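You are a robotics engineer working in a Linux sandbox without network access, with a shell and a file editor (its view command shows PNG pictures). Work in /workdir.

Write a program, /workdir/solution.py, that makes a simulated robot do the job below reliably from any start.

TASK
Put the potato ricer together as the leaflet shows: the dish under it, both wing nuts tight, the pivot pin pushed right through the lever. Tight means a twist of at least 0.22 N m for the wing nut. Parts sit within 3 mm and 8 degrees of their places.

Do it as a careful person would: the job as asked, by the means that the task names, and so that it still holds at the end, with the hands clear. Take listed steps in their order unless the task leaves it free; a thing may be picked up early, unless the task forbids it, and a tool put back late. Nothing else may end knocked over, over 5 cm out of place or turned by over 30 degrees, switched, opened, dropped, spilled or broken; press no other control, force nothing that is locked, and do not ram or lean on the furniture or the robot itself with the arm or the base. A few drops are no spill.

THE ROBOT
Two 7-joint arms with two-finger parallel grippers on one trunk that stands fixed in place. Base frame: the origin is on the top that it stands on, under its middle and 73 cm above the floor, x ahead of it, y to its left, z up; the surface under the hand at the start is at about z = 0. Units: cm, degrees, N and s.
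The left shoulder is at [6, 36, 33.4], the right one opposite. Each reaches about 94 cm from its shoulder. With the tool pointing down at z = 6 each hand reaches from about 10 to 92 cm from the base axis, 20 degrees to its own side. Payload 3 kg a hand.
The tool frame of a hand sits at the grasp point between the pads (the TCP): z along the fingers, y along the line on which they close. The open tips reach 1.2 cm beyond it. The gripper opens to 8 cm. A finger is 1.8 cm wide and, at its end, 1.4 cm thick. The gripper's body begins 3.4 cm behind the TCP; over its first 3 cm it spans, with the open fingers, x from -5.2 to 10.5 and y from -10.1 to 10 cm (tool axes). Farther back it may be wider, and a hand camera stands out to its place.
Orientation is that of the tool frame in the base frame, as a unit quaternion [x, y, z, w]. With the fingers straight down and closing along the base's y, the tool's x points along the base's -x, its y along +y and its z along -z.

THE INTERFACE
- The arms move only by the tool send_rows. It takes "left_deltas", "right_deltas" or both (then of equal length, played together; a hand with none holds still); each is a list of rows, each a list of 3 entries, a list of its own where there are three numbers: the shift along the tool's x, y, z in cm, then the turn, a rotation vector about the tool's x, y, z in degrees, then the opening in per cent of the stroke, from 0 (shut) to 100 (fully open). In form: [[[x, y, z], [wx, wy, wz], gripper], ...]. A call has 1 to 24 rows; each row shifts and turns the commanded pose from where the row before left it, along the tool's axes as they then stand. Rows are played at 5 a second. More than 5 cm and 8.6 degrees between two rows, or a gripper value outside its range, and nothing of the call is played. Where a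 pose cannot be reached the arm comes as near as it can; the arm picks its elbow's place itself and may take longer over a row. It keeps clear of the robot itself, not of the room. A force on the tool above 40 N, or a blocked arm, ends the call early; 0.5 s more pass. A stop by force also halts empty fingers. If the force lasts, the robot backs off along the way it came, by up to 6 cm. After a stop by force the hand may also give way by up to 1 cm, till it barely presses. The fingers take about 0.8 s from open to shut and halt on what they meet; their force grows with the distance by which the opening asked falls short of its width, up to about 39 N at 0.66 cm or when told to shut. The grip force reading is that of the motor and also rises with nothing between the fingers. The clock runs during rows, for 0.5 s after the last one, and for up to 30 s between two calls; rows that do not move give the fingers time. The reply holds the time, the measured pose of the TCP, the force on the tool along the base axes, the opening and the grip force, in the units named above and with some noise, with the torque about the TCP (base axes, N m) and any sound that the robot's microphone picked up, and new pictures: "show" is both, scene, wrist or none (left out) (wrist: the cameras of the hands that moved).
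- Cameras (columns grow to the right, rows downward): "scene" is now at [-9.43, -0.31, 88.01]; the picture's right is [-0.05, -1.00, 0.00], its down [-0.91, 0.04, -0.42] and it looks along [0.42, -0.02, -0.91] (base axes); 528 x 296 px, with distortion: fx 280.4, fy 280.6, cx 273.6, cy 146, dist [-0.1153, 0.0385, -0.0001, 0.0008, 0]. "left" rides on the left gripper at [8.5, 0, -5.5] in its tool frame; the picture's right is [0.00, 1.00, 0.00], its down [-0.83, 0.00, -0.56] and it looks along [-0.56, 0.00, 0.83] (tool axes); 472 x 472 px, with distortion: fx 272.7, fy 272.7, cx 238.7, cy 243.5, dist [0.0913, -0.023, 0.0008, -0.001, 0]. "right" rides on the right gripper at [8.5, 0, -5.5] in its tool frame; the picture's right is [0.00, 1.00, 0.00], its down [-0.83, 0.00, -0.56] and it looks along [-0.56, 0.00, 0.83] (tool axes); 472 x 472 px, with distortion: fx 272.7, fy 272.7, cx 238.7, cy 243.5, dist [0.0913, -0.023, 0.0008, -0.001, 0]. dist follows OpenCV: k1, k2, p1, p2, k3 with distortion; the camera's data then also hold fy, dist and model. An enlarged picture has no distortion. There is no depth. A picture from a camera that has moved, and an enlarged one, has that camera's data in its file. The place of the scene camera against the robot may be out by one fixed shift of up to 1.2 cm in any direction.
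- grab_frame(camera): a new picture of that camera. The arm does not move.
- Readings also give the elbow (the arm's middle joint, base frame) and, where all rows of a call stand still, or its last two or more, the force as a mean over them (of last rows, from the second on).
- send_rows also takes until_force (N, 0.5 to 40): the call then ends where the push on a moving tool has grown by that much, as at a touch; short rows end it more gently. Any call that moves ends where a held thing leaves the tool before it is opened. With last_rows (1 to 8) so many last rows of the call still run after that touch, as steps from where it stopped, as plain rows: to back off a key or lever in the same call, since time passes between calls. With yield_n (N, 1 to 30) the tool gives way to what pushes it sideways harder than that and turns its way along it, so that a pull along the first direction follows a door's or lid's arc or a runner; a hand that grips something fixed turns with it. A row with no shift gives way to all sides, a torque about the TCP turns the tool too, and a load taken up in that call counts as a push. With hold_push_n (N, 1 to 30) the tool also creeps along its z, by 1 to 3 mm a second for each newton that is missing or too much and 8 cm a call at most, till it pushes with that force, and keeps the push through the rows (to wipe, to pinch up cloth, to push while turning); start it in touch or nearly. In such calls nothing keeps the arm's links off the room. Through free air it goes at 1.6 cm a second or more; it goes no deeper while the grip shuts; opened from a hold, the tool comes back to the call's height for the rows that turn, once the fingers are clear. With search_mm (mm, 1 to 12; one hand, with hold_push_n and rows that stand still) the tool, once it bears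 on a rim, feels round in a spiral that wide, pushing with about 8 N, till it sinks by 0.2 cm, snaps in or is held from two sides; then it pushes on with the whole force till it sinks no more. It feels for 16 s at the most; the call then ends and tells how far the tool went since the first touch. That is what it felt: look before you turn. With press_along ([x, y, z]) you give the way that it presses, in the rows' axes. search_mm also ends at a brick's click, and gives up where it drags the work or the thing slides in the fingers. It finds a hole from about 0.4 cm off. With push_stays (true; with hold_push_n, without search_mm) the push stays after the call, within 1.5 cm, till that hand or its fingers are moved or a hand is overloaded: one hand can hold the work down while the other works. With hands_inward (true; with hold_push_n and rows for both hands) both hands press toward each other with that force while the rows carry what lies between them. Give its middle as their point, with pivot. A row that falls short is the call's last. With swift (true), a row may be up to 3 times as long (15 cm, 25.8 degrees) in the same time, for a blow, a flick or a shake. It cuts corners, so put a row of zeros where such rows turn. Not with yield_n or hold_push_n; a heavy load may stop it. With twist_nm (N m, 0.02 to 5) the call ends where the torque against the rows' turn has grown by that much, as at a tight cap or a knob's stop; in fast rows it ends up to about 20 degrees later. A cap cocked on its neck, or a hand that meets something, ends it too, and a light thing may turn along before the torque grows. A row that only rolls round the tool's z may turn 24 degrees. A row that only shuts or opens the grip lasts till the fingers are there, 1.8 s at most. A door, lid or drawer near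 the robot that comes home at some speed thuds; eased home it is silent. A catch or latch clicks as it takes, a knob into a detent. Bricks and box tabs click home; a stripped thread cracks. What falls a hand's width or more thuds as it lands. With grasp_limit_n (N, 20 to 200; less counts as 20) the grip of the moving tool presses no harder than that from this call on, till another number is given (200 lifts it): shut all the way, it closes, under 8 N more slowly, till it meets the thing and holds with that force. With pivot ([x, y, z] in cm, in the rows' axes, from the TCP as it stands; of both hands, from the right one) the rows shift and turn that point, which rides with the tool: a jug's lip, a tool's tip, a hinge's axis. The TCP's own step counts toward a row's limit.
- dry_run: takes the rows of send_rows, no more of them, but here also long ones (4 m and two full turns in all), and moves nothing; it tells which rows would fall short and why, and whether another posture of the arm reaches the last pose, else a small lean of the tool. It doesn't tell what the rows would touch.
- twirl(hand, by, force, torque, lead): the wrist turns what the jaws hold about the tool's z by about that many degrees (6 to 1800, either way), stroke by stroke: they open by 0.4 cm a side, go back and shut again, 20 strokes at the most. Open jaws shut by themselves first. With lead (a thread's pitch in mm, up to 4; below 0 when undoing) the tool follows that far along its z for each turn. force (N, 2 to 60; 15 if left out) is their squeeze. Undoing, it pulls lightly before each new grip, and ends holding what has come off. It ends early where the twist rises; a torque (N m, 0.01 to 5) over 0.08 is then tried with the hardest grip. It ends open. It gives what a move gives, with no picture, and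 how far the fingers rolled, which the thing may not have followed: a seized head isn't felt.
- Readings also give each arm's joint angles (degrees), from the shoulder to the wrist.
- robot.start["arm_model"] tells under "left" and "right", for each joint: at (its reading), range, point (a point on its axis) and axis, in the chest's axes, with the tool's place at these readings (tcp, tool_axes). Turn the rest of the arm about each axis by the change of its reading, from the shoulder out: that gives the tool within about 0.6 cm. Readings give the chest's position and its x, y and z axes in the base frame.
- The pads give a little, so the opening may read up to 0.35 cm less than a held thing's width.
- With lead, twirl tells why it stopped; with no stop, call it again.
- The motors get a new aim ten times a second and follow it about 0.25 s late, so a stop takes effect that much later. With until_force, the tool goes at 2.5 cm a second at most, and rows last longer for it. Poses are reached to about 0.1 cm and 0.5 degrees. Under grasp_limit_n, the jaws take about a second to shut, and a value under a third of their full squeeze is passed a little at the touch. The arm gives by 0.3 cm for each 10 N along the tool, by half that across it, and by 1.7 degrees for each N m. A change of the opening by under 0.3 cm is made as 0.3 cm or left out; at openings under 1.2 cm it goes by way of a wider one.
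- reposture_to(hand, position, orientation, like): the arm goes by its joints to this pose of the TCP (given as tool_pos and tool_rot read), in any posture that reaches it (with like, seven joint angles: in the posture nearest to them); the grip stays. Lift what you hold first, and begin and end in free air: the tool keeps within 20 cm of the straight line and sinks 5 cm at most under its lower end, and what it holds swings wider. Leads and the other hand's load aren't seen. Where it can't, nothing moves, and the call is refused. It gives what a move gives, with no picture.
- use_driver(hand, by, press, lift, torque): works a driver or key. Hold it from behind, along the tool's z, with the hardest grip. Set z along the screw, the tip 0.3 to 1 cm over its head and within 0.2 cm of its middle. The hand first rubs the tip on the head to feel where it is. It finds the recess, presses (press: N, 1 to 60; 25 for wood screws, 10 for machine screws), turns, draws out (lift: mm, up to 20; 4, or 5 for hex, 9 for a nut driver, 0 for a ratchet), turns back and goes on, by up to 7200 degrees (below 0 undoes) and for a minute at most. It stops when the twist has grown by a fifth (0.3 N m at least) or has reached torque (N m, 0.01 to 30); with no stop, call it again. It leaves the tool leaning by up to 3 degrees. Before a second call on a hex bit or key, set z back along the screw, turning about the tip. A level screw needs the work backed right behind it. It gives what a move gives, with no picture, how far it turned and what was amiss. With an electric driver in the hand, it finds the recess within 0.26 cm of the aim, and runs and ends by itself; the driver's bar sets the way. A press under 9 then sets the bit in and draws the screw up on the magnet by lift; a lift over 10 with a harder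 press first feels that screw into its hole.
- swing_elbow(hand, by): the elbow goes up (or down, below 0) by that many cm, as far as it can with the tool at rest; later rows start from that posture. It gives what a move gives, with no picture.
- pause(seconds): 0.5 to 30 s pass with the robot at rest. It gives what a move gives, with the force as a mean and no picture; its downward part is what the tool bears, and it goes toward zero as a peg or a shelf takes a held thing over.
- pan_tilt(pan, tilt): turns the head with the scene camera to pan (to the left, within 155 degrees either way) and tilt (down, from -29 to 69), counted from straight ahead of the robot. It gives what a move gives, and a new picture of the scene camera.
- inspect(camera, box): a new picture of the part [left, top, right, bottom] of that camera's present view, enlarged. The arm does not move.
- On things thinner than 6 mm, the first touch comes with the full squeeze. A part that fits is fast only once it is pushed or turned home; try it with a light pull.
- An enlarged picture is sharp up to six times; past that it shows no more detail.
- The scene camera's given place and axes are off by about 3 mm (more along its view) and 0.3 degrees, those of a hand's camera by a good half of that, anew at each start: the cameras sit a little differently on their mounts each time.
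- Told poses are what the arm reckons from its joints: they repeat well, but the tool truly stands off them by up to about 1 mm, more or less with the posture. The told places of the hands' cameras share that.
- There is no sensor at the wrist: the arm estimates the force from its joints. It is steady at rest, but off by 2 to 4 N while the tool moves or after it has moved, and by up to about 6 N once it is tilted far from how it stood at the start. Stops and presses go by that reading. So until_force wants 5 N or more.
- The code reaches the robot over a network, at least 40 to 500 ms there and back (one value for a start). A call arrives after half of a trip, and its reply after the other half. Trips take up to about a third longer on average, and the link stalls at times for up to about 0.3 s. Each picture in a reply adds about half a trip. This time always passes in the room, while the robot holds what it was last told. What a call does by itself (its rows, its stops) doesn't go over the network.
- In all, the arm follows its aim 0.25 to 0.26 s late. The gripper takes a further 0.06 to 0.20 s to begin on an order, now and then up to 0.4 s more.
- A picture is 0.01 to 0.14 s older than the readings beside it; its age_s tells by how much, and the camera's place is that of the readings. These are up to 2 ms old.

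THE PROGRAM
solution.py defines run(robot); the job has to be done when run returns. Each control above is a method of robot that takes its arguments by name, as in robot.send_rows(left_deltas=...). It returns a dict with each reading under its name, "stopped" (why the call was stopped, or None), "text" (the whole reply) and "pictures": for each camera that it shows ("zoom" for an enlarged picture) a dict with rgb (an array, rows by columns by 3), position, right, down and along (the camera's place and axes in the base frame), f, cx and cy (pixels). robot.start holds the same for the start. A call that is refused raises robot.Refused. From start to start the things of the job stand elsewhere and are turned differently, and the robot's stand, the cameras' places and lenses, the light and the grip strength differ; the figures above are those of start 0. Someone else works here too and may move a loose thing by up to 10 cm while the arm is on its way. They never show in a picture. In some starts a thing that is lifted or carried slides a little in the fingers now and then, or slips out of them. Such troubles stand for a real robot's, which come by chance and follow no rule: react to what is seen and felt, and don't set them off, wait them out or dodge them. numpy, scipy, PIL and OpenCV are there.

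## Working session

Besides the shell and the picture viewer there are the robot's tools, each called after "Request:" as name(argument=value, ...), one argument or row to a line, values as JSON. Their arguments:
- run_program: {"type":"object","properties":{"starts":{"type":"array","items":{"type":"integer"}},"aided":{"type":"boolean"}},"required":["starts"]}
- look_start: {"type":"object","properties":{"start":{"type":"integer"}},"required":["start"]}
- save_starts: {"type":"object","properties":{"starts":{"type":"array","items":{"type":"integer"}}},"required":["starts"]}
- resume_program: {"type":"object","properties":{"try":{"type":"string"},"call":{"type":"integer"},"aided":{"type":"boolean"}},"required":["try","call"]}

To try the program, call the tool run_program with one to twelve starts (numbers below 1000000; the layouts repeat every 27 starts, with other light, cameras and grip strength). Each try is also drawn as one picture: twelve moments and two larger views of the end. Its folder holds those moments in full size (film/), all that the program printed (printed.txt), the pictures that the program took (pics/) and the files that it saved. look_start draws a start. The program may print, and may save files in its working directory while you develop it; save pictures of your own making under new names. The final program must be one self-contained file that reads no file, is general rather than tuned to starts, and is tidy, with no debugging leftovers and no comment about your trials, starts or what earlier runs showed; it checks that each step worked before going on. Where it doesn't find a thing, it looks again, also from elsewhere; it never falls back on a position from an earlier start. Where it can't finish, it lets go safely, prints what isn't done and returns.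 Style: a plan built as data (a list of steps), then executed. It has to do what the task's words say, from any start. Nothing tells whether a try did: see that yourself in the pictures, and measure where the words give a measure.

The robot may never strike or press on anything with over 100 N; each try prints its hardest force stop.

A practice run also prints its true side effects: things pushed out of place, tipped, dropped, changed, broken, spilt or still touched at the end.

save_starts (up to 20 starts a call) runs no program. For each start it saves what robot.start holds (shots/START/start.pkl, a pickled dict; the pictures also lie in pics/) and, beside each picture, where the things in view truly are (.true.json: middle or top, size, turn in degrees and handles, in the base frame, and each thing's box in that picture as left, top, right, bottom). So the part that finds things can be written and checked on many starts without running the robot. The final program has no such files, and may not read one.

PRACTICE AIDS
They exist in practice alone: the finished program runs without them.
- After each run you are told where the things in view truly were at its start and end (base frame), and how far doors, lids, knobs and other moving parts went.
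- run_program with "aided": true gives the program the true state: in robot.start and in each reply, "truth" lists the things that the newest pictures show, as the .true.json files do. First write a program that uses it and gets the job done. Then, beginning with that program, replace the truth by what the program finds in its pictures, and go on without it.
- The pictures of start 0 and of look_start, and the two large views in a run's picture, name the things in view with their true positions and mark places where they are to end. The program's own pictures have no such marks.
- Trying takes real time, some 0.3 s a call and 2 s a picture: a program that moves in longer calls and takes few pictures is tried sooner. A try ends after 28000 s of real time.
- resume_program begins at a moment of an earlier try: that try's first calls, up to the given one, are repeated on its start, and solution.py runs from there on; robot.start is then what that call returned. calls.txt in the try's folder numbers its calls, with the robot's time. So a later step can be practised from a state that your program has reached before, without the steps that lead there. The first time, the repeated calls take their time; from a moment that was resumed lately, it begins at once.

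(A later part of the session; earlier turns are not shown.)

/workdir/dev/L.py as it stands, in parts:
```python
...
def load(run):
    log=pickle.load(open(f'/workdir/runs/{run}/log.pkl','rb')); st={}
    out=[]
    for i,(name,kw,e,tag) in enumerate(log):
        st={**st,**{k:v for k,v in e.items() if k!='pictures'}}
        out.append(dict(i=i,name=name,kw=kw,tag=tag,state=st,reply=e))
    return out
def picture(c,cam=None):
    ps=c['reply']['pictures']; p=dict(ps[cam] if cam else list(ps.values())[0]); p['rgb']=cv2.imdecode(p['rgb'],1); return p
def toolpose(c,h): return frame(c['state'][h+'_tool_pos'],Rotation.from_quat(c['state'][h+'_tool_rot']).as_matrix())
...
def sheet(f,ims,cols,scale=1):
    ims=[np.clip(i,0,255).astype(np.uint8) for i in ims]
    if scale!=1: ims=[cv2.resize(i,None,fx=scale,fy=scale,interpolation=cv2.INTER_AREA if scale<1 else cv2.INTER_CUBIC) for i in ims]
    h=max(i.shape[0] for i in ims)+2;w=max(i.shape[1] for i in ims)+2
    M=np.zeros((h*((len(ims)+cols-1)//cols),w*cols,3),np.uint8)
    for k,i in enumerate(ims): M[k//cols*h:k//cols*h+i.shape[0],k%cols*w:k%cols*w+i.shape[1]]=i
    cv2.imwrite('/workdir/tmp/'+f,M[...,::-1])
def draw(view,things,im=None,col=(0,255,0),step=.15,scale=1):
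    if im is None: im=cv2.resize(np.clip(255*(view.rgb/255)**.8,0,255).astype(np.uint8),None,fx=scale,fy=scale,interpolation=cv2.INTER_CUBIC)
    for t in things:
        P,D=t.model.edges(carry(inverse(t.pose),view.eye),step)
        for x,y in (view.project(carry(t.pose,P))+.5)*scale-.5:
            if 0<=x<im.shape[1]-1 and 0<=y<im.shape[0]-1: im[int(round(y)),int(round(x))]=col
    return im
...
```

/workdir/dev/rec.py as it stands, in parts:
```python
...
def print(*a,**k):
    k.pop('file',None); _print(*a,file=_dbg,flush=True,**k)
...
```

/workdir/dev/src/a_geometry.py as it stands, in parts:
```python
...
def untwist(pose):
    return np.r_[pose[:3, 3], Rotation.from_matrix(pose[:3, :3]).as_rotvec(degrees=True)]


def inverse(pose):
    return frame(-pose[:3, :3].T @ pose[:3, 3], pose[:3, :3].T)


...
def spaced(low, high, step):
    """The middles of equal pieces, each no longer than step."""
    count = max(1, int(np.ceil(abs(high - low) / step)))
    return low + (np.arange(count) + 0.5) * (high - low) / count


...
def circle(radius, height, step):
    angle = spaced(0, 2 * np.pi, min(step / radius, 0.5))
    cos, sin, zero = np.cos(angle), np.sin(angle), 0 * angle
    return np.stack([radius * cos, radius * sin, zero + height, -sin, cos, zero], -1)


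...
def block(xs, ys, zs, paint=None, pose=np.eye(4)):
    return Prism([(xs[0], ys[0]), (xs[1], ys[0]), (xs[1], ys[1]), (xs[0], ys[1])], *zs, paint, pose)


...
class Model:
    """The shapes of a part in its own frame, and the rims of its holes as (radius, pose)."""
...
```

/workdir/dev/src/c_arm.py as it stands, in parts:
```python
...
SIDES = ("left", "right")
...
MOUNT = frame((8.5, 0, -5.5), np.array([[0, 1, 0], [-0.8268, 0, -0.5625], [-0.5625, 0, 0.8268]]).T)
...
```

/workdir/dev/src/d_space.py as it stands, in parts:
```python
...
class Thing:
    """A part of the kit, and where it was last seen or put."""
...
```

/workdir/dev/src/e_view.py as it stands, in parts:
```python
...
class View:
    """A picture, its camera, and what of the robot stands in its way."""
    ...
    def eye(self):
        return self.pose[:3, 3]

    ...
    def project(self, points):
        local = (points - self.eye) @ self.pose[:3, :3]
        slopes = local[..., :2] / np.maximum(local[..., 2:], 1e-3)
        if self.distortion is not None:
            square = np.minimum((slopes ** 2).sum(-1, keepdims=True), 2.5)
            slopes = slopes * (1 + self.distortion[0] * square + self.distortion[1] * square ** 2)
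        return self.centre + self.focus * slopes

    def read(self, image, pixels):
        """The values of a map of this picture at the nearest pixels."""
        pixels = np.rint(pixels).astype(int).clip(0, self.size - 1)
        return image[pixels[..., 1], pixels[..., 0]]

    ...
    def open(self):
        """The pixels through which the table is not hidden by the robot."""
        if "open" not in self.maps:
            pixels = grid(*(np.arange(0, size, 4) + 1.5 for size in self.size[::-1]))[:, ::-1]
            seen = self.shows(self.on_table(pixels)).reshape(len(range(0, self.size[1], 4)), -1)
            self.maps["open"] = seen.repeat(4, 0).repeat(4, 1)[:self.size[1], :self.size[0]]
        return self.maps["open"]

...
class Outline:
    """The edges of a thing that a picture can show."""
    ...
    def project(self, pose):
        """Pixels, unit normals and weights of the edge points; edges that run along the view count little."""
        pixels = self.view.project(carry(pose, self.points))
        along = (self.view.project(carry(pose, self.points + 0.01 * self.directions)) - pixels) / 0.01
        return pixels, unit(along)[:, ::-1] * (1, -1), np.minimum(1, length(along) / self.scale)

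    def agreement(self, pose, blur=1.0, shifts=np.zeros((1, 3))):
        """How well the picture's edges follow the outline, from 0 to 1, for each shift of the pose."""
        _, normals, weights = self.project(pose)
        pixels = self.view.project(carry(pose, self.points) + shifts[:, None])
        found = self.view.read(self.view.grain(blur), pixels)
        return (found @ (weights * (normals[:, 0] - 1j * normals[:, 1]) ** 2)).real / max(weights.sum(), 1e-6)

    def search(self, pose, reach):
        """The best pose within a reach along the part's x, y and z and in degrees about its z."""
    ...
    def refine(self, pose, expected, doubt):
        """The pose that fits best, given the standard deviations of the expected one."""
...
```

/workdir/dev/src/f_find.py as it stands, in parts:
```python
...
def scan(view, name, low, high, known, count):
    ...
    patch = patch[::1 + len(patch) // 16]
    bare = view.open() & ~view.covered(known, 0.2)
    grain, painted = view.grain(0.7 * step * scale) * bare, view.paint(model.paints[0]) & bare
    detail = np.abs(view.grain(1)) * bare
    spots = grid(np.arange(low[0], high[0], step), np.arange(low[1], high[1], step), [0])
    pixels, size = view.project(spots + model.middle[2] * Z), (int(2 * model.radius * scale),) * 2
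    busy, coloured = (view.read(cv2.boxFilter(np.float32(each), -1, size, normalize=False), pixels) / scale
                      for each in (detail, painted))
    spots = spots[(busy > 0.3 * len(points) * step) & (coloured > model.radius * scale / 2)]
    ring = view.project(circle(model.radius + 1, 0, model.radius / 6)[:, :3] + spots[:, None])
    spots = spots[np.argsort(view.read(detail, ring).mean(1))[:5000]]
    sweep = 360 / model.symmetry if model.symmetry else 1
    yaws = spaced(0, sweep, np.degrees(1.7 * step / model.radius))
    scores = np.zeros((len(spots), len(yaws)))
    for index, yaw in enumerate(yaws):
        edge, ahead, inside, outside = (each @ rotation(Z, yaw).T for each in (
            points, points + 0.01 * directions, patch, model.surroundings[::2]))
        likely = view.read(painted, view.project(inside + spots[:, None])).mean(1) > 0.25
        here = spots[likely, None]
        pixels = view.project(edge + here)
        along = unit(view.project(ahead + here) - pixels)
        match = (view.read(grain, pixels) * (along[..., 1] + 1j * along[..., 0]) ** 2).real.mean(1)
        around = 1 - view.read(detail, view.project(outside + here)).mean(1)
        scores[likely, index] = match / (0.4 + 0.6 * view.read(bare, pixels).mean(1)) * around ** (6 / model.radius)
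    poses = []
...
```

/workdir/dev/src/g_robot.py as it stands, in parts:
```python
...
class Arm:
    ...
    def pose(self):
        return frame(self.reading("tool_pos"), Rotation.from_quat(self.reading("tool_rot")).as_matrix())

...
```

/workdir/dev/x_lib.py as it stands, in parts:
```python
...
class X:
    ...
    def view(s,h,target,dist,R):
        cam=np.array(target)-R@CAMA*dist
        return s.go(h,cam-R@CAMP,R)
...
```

View /workdir/tmp/f1.png

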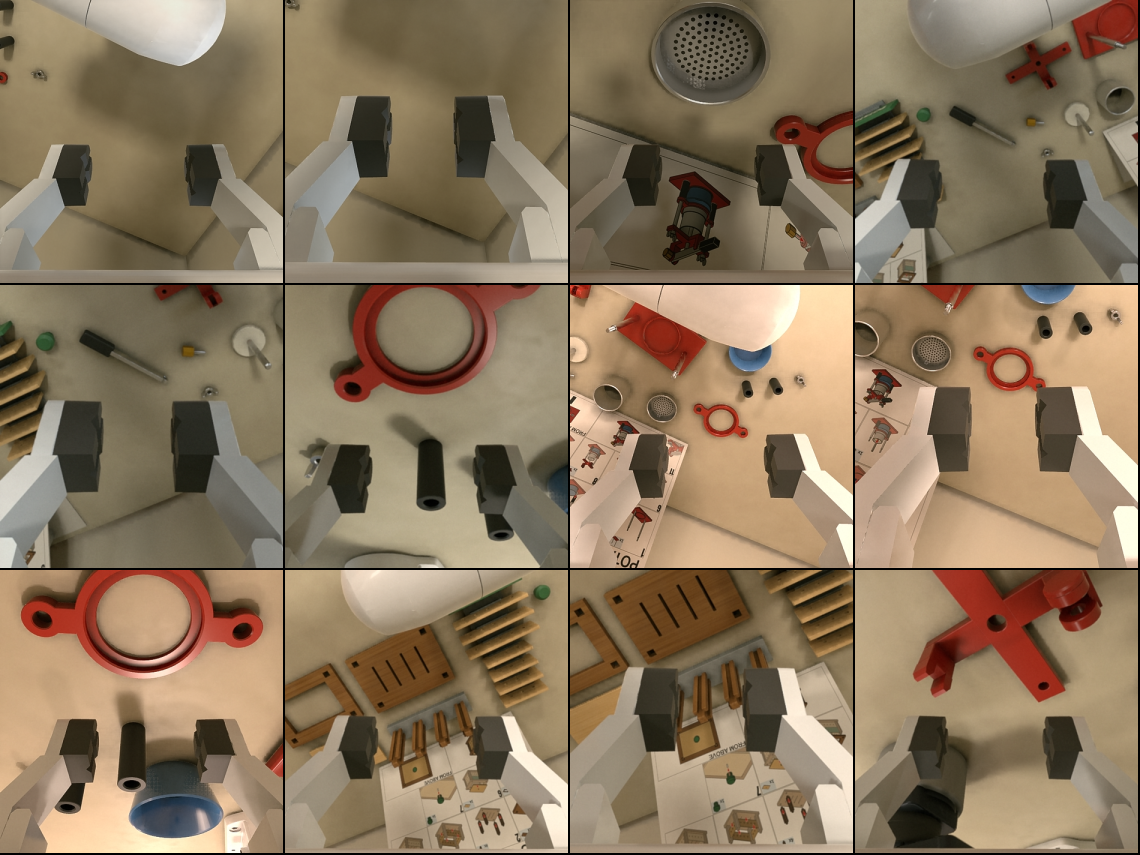

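```bash
cd /workdir; python3 - <<'E'
s=open('dev/src/f_find.py').read()
a=s.index('    spots = spots[(busy'); b=s.index('    scores = np.zeros')
s=s[:a]+'''    sweep = 360 / model.symmetry if model.symmetry else 1
    yaws = spaced(0, sweep, np.degrees(1.7 * step / model.radius))
    likely = (busy > 0.3 * len(points) * step) & (coloured > model.radius * scale / 2)
    ring = view.read(detail, view.project(circle(model.radius + 1, 0, 1)[:, :3] + spots[likely, None])).mean(1)
    spots = spots[likely][np.argsort(-busy[likely] * (1 - ring) ** 8)[:100000 // len(yaws)]]
'''+s[b:]
open('dev/src/f_find.py','w').write(s)
E
time python3 tmp/v4.py 3 | cut -c1-230 | egrep  'MISS|nut|look'
cat > tmp/f2.py <<'E'
exec(open('/workdir/dev/L.py').read())
REF={'34right':(.15,-.16,-.49),'34left':(-.1,-.12,.39),'38left':(-.2,.11,0),'39left':(-.02,.24,.09),'39right':(0,-.04,.27),'41left':(-.01,.14,.06),'41right':(.15,-.06,.16)}
def fingers(w):
    return Model([block((-0.9,0.9),sorted((s*(w/2+a),s*(w/2+b))),(-0.6,0.92),p) for s in(-1,1) for a,b,p in((0.02,0.95,'black'),(0.95,1.42,'white'))])
ims=[]
for run in ['021_start34','021_start38','021_start39','021_start41']:
    log=load(run)
    for c in log:
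        if c['tag']=='fingers' and c['name']=='inspect':
            h=c['kw']['camera']; w=c['state'][h+'_gripper_width']; v=View(picture(c),MOUNT)
            t=Thing('f',np.eye(4),fingers(w)); o=Outline(v,t); P=o.search(t.pose,(.7,.7,.7,0)); t.pose=P
            o=Outline(v,t); t.pose=o.refine(P,np.eye(4),np.array([1,1,1,.001,.001,.001]))
            told=inverse(toolpose(c,h))@View(picture(c)).pose
            print(run[-2:],h,w,t.pose[:3,3],'%.2f'%o.agreement(t.pose,2)[0],'ref',np.array(REF.get(run[-2:]+h,(9,9,9)))-(told[:3,3]-MOUNT[:3,3]),untwist(inverse(MOUNT)@told)[3:])
            if len(ims)<6: ims.append(draw(v,[t],step=.04))
sheet('f1.png',ims,3,.8)
E
python3 tmp/f2.py
```

```text
leaflet  3.7s 0.67h /0.55@11,22 | 0.74 /0.48@44,-21 | MISSh /0.30@57,-34 | 0.80h /0.40@33,-45 | 0.84h /0.30@46,21 | 0.78h /0.59@52,-57 | 0.77h /0.23@37,-74 | 0.80h /0.22@36,-49
bridge   1.2s 0.59 /0.44@42,-31 | MISSh /0.04@27,-15 | 0.63 /0.56@19,13 | 0.56h /0.49@25,-37 | 0.64 /0.56@18,10 | 0.60 /0.52@14,14 | 0.59 /0.51@17,12 | 0.64 /0.57@16,11
lever    0.8s  /0.10@48,32 | MISSh /0.14@59,-14 | 0.43h /0.18@17,-5 | 0.50 /0.14@24,9 | 0.64 /0.12@23,-28 | 0.36 /0.22@25,62 | 0.55 /0.14@23,-27 | 0.53 /0.13@32,-7
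nut      1.5s 0.25 /0.11@26,11 | 0.19 0.17 /0.14@3,4 | 0.31 0.30 /0.19@43,52 | 0.29 0.32 /0.13@-3,-30 | 0.27 0.31 /0.21@15,8 | 0.13 /0.14@-2,-6 | 0.17 /0.15@14,10 | 0.19 /0.17@62,12
lookout left
nut      1.5s  /0.27@35,69 | 0.28h /0.25@40,68 |  /0.17@34,70 | 0.33 /0.16@34,53 | 0.31 /0.18@35,77 | 0.27 /0.15@34,54 | 0.28 /0.26@35,77
lookout right
nut      1.2s  /0.16@3,-83 | 0.17 /0.17@28,-35 |  /0.22@34,-83 |  /0.23@38,-45 |  /0.14@38,-34 |  /0.18@34,-83 |  /0.22@4,-46 |  /0.21@34,-82
34 left 4.0 [-0.19 -0.14  0.49] 0.51 ref [-0.19 -0.12  0.31] [ 0.11  0.1  -0.03]
34 left 1.99 [-0.18 -0.14  0.47] 0.59 ref [-0.17 -0.11  0.34] [ 0.27  0.02 -0.01]
34 left 4.0 [-0.18 -0.14  0.48] 0.44 ref [-0.18 -0.15  0.35] [ 0.22 -0.02 -0.09]
34 right 4.0 [ 0.14 -0.15 -0.5 ] 0.44 ref [ 0.08 -0.21 -0.48] [ 0.1  -0.08 -0.03]
34 right 1.99 [ 0.15 -0.15 -0.51] 0.57 ref [ 0.08 -0.21 -0.48] [ 0.1  -0.08 -0.03]
34 right 3.98 [ 0.1  -0.15 -0.48] 0.46 ref [ 0.19 -0.11 -0.47] [-0.12  0.14  0.05]
38 left 4.0 [-0.26  0.12  0.08] 0.46 ref [-0.23  0.03 -0.05] [-0.09 -0.06  0.05]
38 left 2.01 [-0.31  0.12  0.12] 0.51 ref [-0.23  0.03 -0.04] [-0.09 -0.07  0.05]
38 left 4.0 [-0.27  0.12  0.09] 0.48 ref [-0.12  0.13 -0.08] [ 0.04  0.03 -0.01]
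38 right 4.0 [ 0.02 -0.18  0.25] 0.46 ref [8.99 8.92 9.05] [-0.    0.05 -0.01]
38 right 2.01 [-0.   -0.18  0.26] 0.50 ref [8.99 8.91 9.04] [ 0.    0.05 -0.01]
39 left 4.0 [-0.05  0.21  0.14] 0.49 ref [-0.03  0.18  0.05] [0.   0.   0.15]
39 left 2.02 [-0.08  0.21  0.16] 0.53 ref [-0.03  0.18  0.05] [0.   0.   0.15]
39 left 4.0 [-0.09  0.2   0.17] 0.52 ref [0.01 0.28 0.04] [ 0.   -0.11 -0.04]
39 right 4.0 [-0.01 -0.04  0.26] 0.44 ref [-0.02 -0.1   0.27] [ 0.02 -0.01 -0.04]
39 right 2.02 [-0.06 -0.04  0.29] 0.49 ref [-0.01 -0.09  0.26] [ 0.03 -0.01 -0.04]
39 right 4.0 [-0.04 -0.04  0.28] 0.45 ref [-0.06 -0.02  0.24] [0.   0.01 0.09]
41 left 3.99 [-0.01  0.16  0.11] 0.45 ref [-0.04  0.09 -0.01] [ 0.04 -0.02 -0.06]
41 left 2.01 [-0.07  0.16  0.14] 0.57 ref [-0.04  0.09 -0.01] [ 0.04 -0.02 -0.05]
41 left 3.99 [-0.03  0.15  0.13] 0.56 ref [0.01 0.06 0.02] [-0.04  0.02 -0.  ]
41 right 3.99 [ 0.17 -0.04  0.14] 0.46 ref [ 0.09 -0.12  0.15] [ 0.02  0.06 -0.04]
41 right 2.01 [ 0.12 -0.03  0.17] 0.52 ref [ 0.08 -0.12  0.16] [ 0.02  0.06 -0.04]
41 right 3.99 [ 0.16 -0.04  0.14] 0.43 ref [0.09 0.01 0.16] [-0.01 -0.02 -0.02]
real	2m4.702s
user	3m41.625s
sys	0m17.637s
```

View /workdir/tmp/f1.png

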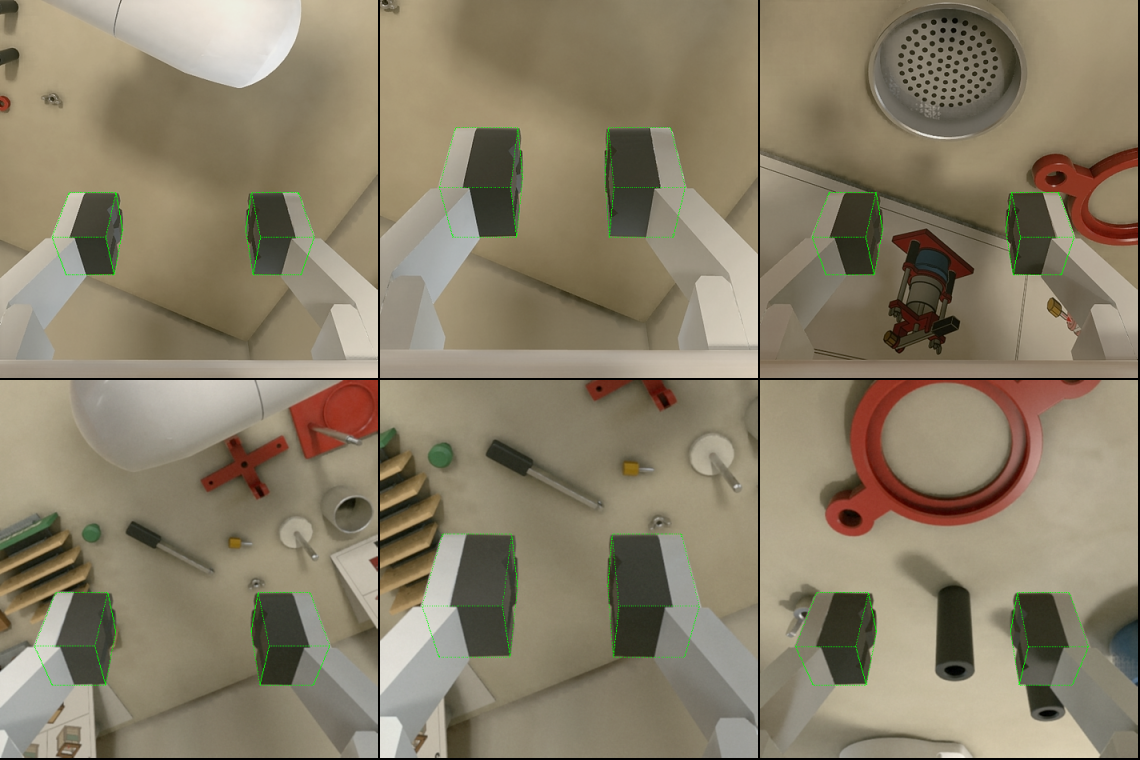

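```bash
cd /workdir; cat > tmp/f3.py <<'E'
exec(open('/workdir/dev/L.py').read())
for run in ['021_start39']:
    log=load(run); prev=''
    for c in log:
        for k,p in c['reply'].get('pictures',{}).items():
            h=c['kw'].get('camera',k)
            if h not in SIDES: continue
            T=toolpose(c,h); v=View(picture(c,k)); N=T@MOUNT
            print(c['i'],prev[:6],h[0],'world',v.eye-N[:3,3],'tool',(v.eye-N[:3,3])@T[:3,:3],untwist(inverse(N)@v.pose)[3:],p['position'],c['state'][h+'_tool_rot'])
        if c['name']!='inspect': prev=c['name']
E
python3 tmp/f3.py
```

```text
0  r world [0.01 0.05 0.01] tool [-0.01  0.05 -0.01] [ 0.03 -0.02  0.14] [45.43  1.87 38.35] [-0.001, 1.0, 0.0, 0.0]
0  l world [-0.05  0.04 -0.02] tool [0.05 0.04 0.02] [-0.02 -0.04  0.11] [-1.63 78.   40.63] [0.0, 1.0, 0.0, 0.0]
7 send_r l world [-0.05  0.04 -0.04] tool [0.01 0.06 0.04] [0.   0.   0.15] [ 5.55 40.46 61.39] [-0.227, 0.964, -0.047, -0.133]
9 send_r l world [-0.05  0.04 -0.04] tool [0.01 0.06 0.04] [0.   0.   0.15] [ 5.55 40.46 61.39] [-0.227, 0.964, -0.047, -0.133]
14 send_r l world [-0.06  0.03 -0.05] tool [0.06 0.03 0.05] [-0.03 -0.02  0.11] [28.92 57.08 16.51] [0.002, 1.0, -0.001, 0.001]
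16 send_r l world [-0.08  0.01 -0.03] tool [-0.01  0.08  0.03] [-0.04 -0.19  0.02] [37.47 48.44 16.35] [-0.707, 0.707, 0.006, -0.001]
18 send_r l world [-0.03  0.06 -0.05] tool [-0.03 -0.06  0.05] [ 0.01 -0.05 -0.12] [45.92 57.07 16.4 ] [1.0, 0.0, 0.002, 0.002]
20 send_r l world [-0.03  0.04 -0.05] tool [-0.03 -0.04  0.05] [ 0.   -0.11 -0.04] [45.91 57.05 16.4 ] [1.0, 0.0, 0.002, 0.002]
25 send_r r world [0.01 0.07 0.  ] tool [0.02 0.06 0.  ] [ 0.02 -0.01 -0.04] [  5.53 -40.35  61.47] [0.226, 0.964, 0.046, -0.132]
27 send_r r world [ 0.01  0.06 -0.01] tool [0.01 0.05 0.01] [ 0.03 -0.01 -0.04] [  5.53 -40.35  61.46] [0.226, 0.964, 0.046, -0.132]
32 send_r r world [-0.    0.03  0.02] tool [-0.03  0.02 -0.02] [-0.06  0.01  0.02] [12.46  4.91 16.5 ] [-0.502, 0.865, 0.002, 0.001]
34 send_r r world [-0.01  0.05 -0.  ] tool [-0.04 -0.04  0.  ] [ 0.05 -0.05  0.11] [23.98  8.06 16.5 ] [0.966, -0.258, 0.0, -0.002]
36 send_r r world [ 0.03  0.04 -0.02] tool [0.05 0.01 0.02] [ 0.01 -0.08  0.23] [20.9  19.66 16.48] [0.865, 0.502, -0.001, -0.002]
38 send_r r world [ 0.01  0.06 -0.03] tool [ 0.06 -0.02  0.03] [0.   0.01 0.09] [20.91 19.66 16.47] [0.866, 0.5, -0.001, -0.002]
```

```bash
cd /workdir; cat dev/x_more.py | cut -c1-220 | head -70; echo ----; cat dev/e7.py | cut -c1-220; echo ----; cat dev/e8.py | cut -c1-220;  echo ----; cat dev/e9.py | cut -c1-220
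```

```text
def best(p,R,h,near=None):
    Q=ik(np.array(p,float),R,h)
    if not len(Q): print('NO IK',p); return None
    E=fk(Q,h)[2]
    c=-np.minimum(margin(Q),30)+np.maximum(0,58-E[:,2])+.1*np.abs(Q[:,0])+.1*np.abs(Q[:,2])
    if near is not None: c=c+.1*np.abs(Q-near).max(1)
    return Q[np.argmin(c)]
def rep(x,h,p,R):
    q=best(p,R,h,np.array(x.last[h+'_joint angles']))
    t=x.last['time']
    try: r=x.upd(x.r.reposture_to(hand=h,position=list(map(float,p)),orientation=Rot.from_matrix(R).as_quat().tolist(),like=q.tolist()))
    except x.r.Refused as e: print('REFUSED',e); raise
    p1,R1=x.pose(h)
    print('rep',h,np.round(p,1),'err',(p1-p).round(2),round(np.degrees(Rot.from_matrix(R.T@R1).magnitude()),2),q.round(0).tolist(),x.last[h+'_joint angles'],'dt',round(x.last['time']-t,1))
    return r
def camto(x,h,cam,target,up):
    a=np.array(target,float)-cam;a/=np.linalg.norm(a)
    d=-np.array(up,float);d-=a*(a@d);d/=np.linalg.norm(d);r=np.cross(d,a)
    C=np.array([[0,1,0],[-CAMA[2],0,CAMA[0]],CAMA]).T
    R=np.array([r,d,a]).T@C.T
    return rep(x,h,np.array(cam)-R@CAMP,R)
----
def run(robot):
    x=Y(robot); h='left'
    x.rep('right',[-5,-80,45],down(-100))
    st,sy=x.T('stand'); st[2]=0; u,v=ax(sy)
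    x.up(h,36); x.go(h,[40,-8,34]); x.rep(h,st-7*u+Z*26,tool(-Z,-u))
    x.go(h,st-7*u+Z*17.6,g=45); x.grip(h,0)
    x.go(h,st-7*u+Z*18.6,step=.5,extra=2); x.show('stand')
    x.go(h,st-7*u+Z*18.6+[3,8,0],step=1.5,extra=1); x.show('stand')
    x.go(h,st-7*u+Z*18.6+[5,14,0],step=1.5,extra=1); x.show('stand')
    x.go(h,st-7*u+Z*17.6+[5,14,0],step=.5,extra=2); x.show('stand')
    x.grip(h,45); x.up(h,30); x.show('stand')
----
def run(robot):
    x=Y(robot); h='right'
    def S(r): print(round(r['time'],1),r[h+'_tool_pos'],'q7',r[h+'_joint angles'][6],'F',r[h+'_wrist_force'],'M',r[h+'_moment'],'w',r[h+'_gripper_width'],r[h+'_finger_force'],r['stopped'])
    S(robot.start)
    g=55
    q7=robot.start[h+'_joint angles'][6]
    for i in range(24):
        back=[[[0,0,0],[0,0,0],g]]+[[[0,0,0],[0,0,-22.5],g]]*8+[[[0,0,0],[0,0,0],0]]
        if i>0 or q7>-70:
            r=x.upd(robot.send_rows(right_deltas=back)); S(r)
        r=x.upd(robot.send_rows(right_deltas=[[[0,0,.0625/8],[0,0,22.5],0]]*8,twist_nm=.3)); S(r)
        if i%3==2 or r['stopped']: x.show('wing','bridge')
        if r['stopped']: break
    r=x.upd(robot.pause(seconds=1)); S(r)
    r=x.upd(robot.send_rows(right_deltas=[[[0,0,0],[0,0,3],0]]*10,twist_nm=.3)); S(r)
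    r=x.upd(robot.pause(seconds=1)); S(r)
    x.show('wing','bridge','stand')
    x.cmd[h]=x.pose(h); x.grip(h,55); x.up(h,28)
    r=x.upd(robot.pause(seconds=1)); S(r)
    x.show('wing','bridge','stand')
----
def run(robot):
    x=Y(robot); h='right'
    def S(r):
        t=[t for t in robot.grab_frame(camera='right')['truth'] if 'wing' in t['name']]
        yaw=np.degrees(np.arctan2(*(x.pose(h)[1][1::-1,1])))
        print(round(r['time'],1),'yaw',round(yaw,1),'F',r[h+'_wrist_force'],'Mz',r[h+'_moment'][2],'w',r[h+'_gripper_width'],r['stopped'],[a['yaw'] for a in t])
    S(robot.start)
    for i in range(34):
        r=x.upd(robot.send_rows(right_deltas=[[[0,0,0],[0,0,10 if i<3 else 3 if i<14 else 2],0]]+[[[0,0,0],[0,0,0],0]]*3)); S(r)
        if r[h+'_moment'][2]>1.6: break
```

```bash
cd /workdir; cat dev/x_asm.py | cut -c1-200; echo ---; cat dev/e6.py | cut -c1-200; echo ---; cat runs/012_start11/printed.txt | cut -c1-200 | tail -32;  cat runs/014_start10/printed.txt | cut -c1-160 | tail -5
```

```text
class Y(X):
    def __init__(s,robot):
        super().__init__(robot); s.cmd={h:s.pose(h) for h in('left','right')}; s.known={}; s.note(robot.start)
    def note(s,r):
        by={}
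        for t in r.get('truth') or []: by.setdefault(t['name'],[]).append(t)
        s.known.update(by)
    def upd(s,r):
        super().upd(r); s.note(r)
        for l in r['text'].split('\n'):
            if not l.startswith(('left_','right_','chest','head pan','time','right joints','left joints')): print('  |',l)
        return r
    def T(s,n,i=0):
        t=[v for k,v in s.known.items() if n in k][0][i]; return np.array(t['centre']),t['yaw']
    def show(s,*names):
        s.upd(s.r.grab_frame(camera='scene'))
        for n in names:
            for k,v in s.known.items():
                if n in k:
                    for t in v: print('   T',k,t['centre'],t['yaw'],t['tilt'],t['foot_top_z'])
    def go(s,h,p,R=None,g=None,step=4.5,turn=8,extra=0,**kw):
        p0,R0=s.cmd[h]; p=np.array(p,float)
        if R is None: R=R0
        if g is not None: s.g[h]=g
        rows=s.rows(p0,R0,p,R,s.g[h],step,turn)+[[[0,0,0],[0,0,0],s.g[h]]]*extra
        s.cmd[h]=(p,R)
        for i in range(0,len(rows),24):
            r=s.upd(s.r.send_rows(**{h+'_deltas':rows[i:i+24]},**kw))
            if r['stopped']: s.cmd[h]=s.pose(h); break
        p1,R1=s.pose(h)
        if kw.get('hold_push_n') or np.linalg.norm(p1-p)>.5: s.cmd[h]=s.pose(h)
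        print('go',h,p.round(2),'err',(p1-p).round(2),round(np.degrees(Rot.from_matrix(R.T@R1).magnitude()),2),'F',s.last[h+'_wrist_force'],s.last[h+'_moment'],'w',s.last[h+'_gripper_width'],'t',s.las
        return r
    def rep(s,h,p,R):
        r=rep(s,h,np.array(p,float),R); s.cmd[h]=(np.array(p,float),R) if r else s.pose(h); return r
    def up(s,h,z,**kw):
        p=s.cmd[h][0].copy(); p[2]=z; return s.go(h,p,**kw)
    def pick(s,h,p,R,w,safe=27,**kw):
        s.rep(h,[p[0],p[1],safe],R); s.go(h,np.array(p)+[0,0,3],g=w/8*100); s.go(h,p,step=1.5,until_force=10); s.grip(h,0,**kw); s.up(h,p[2]+2,step=1); s.up(h,safe)
def ax(yaw):
    a=np.radians(yaw); return np.array([np.cos(a),np.sin(a),0]),np.array([-np.sin(a),np.cos(a),0])
Z=np.array([0,0,1.])
def tool(z,y):
    z=np.array(z,float);z/=np.linalg.norm(z);y=np.array(y,float);y=y-z*(y@z);y/=np.linalg.norm(y);return np.array([np.cross(y,z),y,z]).T
---
def run(robot):
    x=Y(robot); h='right'
    st=np.array([30.6,29.6,0]); sy=-88; u,v=ax(sy)
    for i in range(3):
        r=x.upd(robot.twirl(hand=h,by=1800,force=30,torque=0.3,lead=1.25))
        print({k:r[k] for k in r if k.startswith('right') or k=='time'}, [k for k in r if not k.startswith(('right','left'))])
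        x.show('wing','bridge','stand')
        if r['stopped']: break
    x.cmd[h]=x.pose(h); x.g[h]=45
    x.up(h,27)
    c,cy=np.array([25.3,-3.3,0]),-121; cu,cv=ax(cy)
    x.go(h,c+Z*27,tool(-Z,-cu))
    x.pick(h,c-1.5*cv+Z*1.6,tool(-Z,-cu),3)
    x.show('lever'); x.shot(h,None,'lever')
    x.save()
---
  | stopped in row 14 (right hand): the force on the tool changed by as much as was asked; the commanded pose now lies on the row's line, as far along as the tool got
go right [30.75 25.3  15.5 ] err [-0.04  0.03  1.57] 0.13 F [-0.2, -2.0, -2.3] [0.17, -0.07, 0.03] w 2.58 t 48.2
grip right 55 4.39 0.0
go right [30.71 25.33 27.  ] err [ 0.01 -0.05 -0.02] 0.11 F [-0.4, -1.6, -0.4] [0.24, -0.07, 0.04] w 4.39 t 51.0
  | taken
   T ricer bridge [31.1, 29.6, 18.2] -88.0 7 [15.1, 21.3]
   T ricer stand [30.6, 29.6, 9.2] -88.0 0 [0.0, 18.4]
rep right [48.   3.3 27. ] err [-0.05  0.02  0.01] 0.2 [52.0, 8.0, -9.0, 117.0, 2.0, 54.0, 92.0] [46.3, 8.4, -3.3, 117.3, 0.6, 54.4, 92.9] dt 7.9
STOP stopped in row 6 (right hand): the force on the tool passed its limit at 40 N (the readings are from after the stop); the commanded pose is now the measured one
  | stops so far: 1, the hardest at 40 N
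  | stopped in row 6 (right hand): the force on the tool passed its limit at 40 N (the readings are from after the stop); the commanded pose is now the measured one
go right [48.    3.3   4.35] err [0.05 0.09 2.37] 0.13 F [-1.6, -2.1, 0.8] [0.32, -0.13, 0.08] w 4.39 t 61.1
  | stops so far: 1, the hardest at 40 N
go right [48.    3.3   1.35] err [-0.05  0.    0.02] 0.0 F [-0.7, -1.9, 0.0] [0.24, -0.16, 0.1] w 4.39 t 64.2
  | stops so far: 1, the hardest at 40 N
grip right 0 1.8 41.1
  | stops so far: 1, the hardest at 40 N
go right [48.    3.3   3.35] err [-0.01 -0.06  0.  ] 0.0 F [-0.3, -2.0, -1.8] [0.2, -0.01, -0.03] w 1.8 t 66.8
  | stops so far: 1, the hardest at 40 N
go right [48.   3.3 27. ] err [-0.04 -0.06  0.02] 0.16 F [-0.8, -1.0, -1.0] [0.19, -0.17, -0.05] w 1.8 t 68.8
  | stops so far: 1, the hardest at 40 N
go right [30.84 22.6  27.  ] err [-0.04  0.04 -0.02] 0.37 F [-1.5, -2.0, 0.0] [0.24, -0.2, 0.09] w 1.8 t 71.7
  | stops so far: 1, the hardest at 40 N
go right [30.84 22.6  20.5 ] err [ 0.01  0.05 -0.03] 0.33 F [-1.8, -2.0, -0.9] [0.39, -0.19, 0.13] w 1.8 t 72.9
STOP stopped in row 10 (right hand): the force on the tool changed by as much as was asked; the commanded pose now lies on the row's line, as far along as the tool got
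  | stops so far: 1, the hardest at 40 N
  | stopped in row 10 (right hand): the force on the tool changed by as much as was asked; the commanded pose now lies on the row's line, as far along as the tool got
go right [30.84 22.6  18.  ] err [-0.07  0.05  0.9 ] 0.37 F [-1.3, -0.4, -0.2] [0.07, -0.17, 0.13] w 1.8 t 76.2
  | taken
   T wing nut [16.2, 73.6, 1.0] -69.0 0 [0.0, 2.0]
   T wing nut [30.8, 22.6, 18.6] 1.0 0 [17.5, 19.6]
   T ricer stand [30.6, 29.6, 9.2] -88.0 0 [0.0, 18.4]
grip left 45 3.64 0.2
  | stops so far: 1, the hardest at 40 N
go left [29.05  1.16 30.  ] err [-0.08  0.07 -0.07] 0.11 F [0.4, 1.3, -0.9] [0.02, 0.19, -0.08] w 3.64 t 21.1
  | taken
   T ricer stand [27.3, -5.6, 9.2] -104.0 0 [0.0, 18.4]
```

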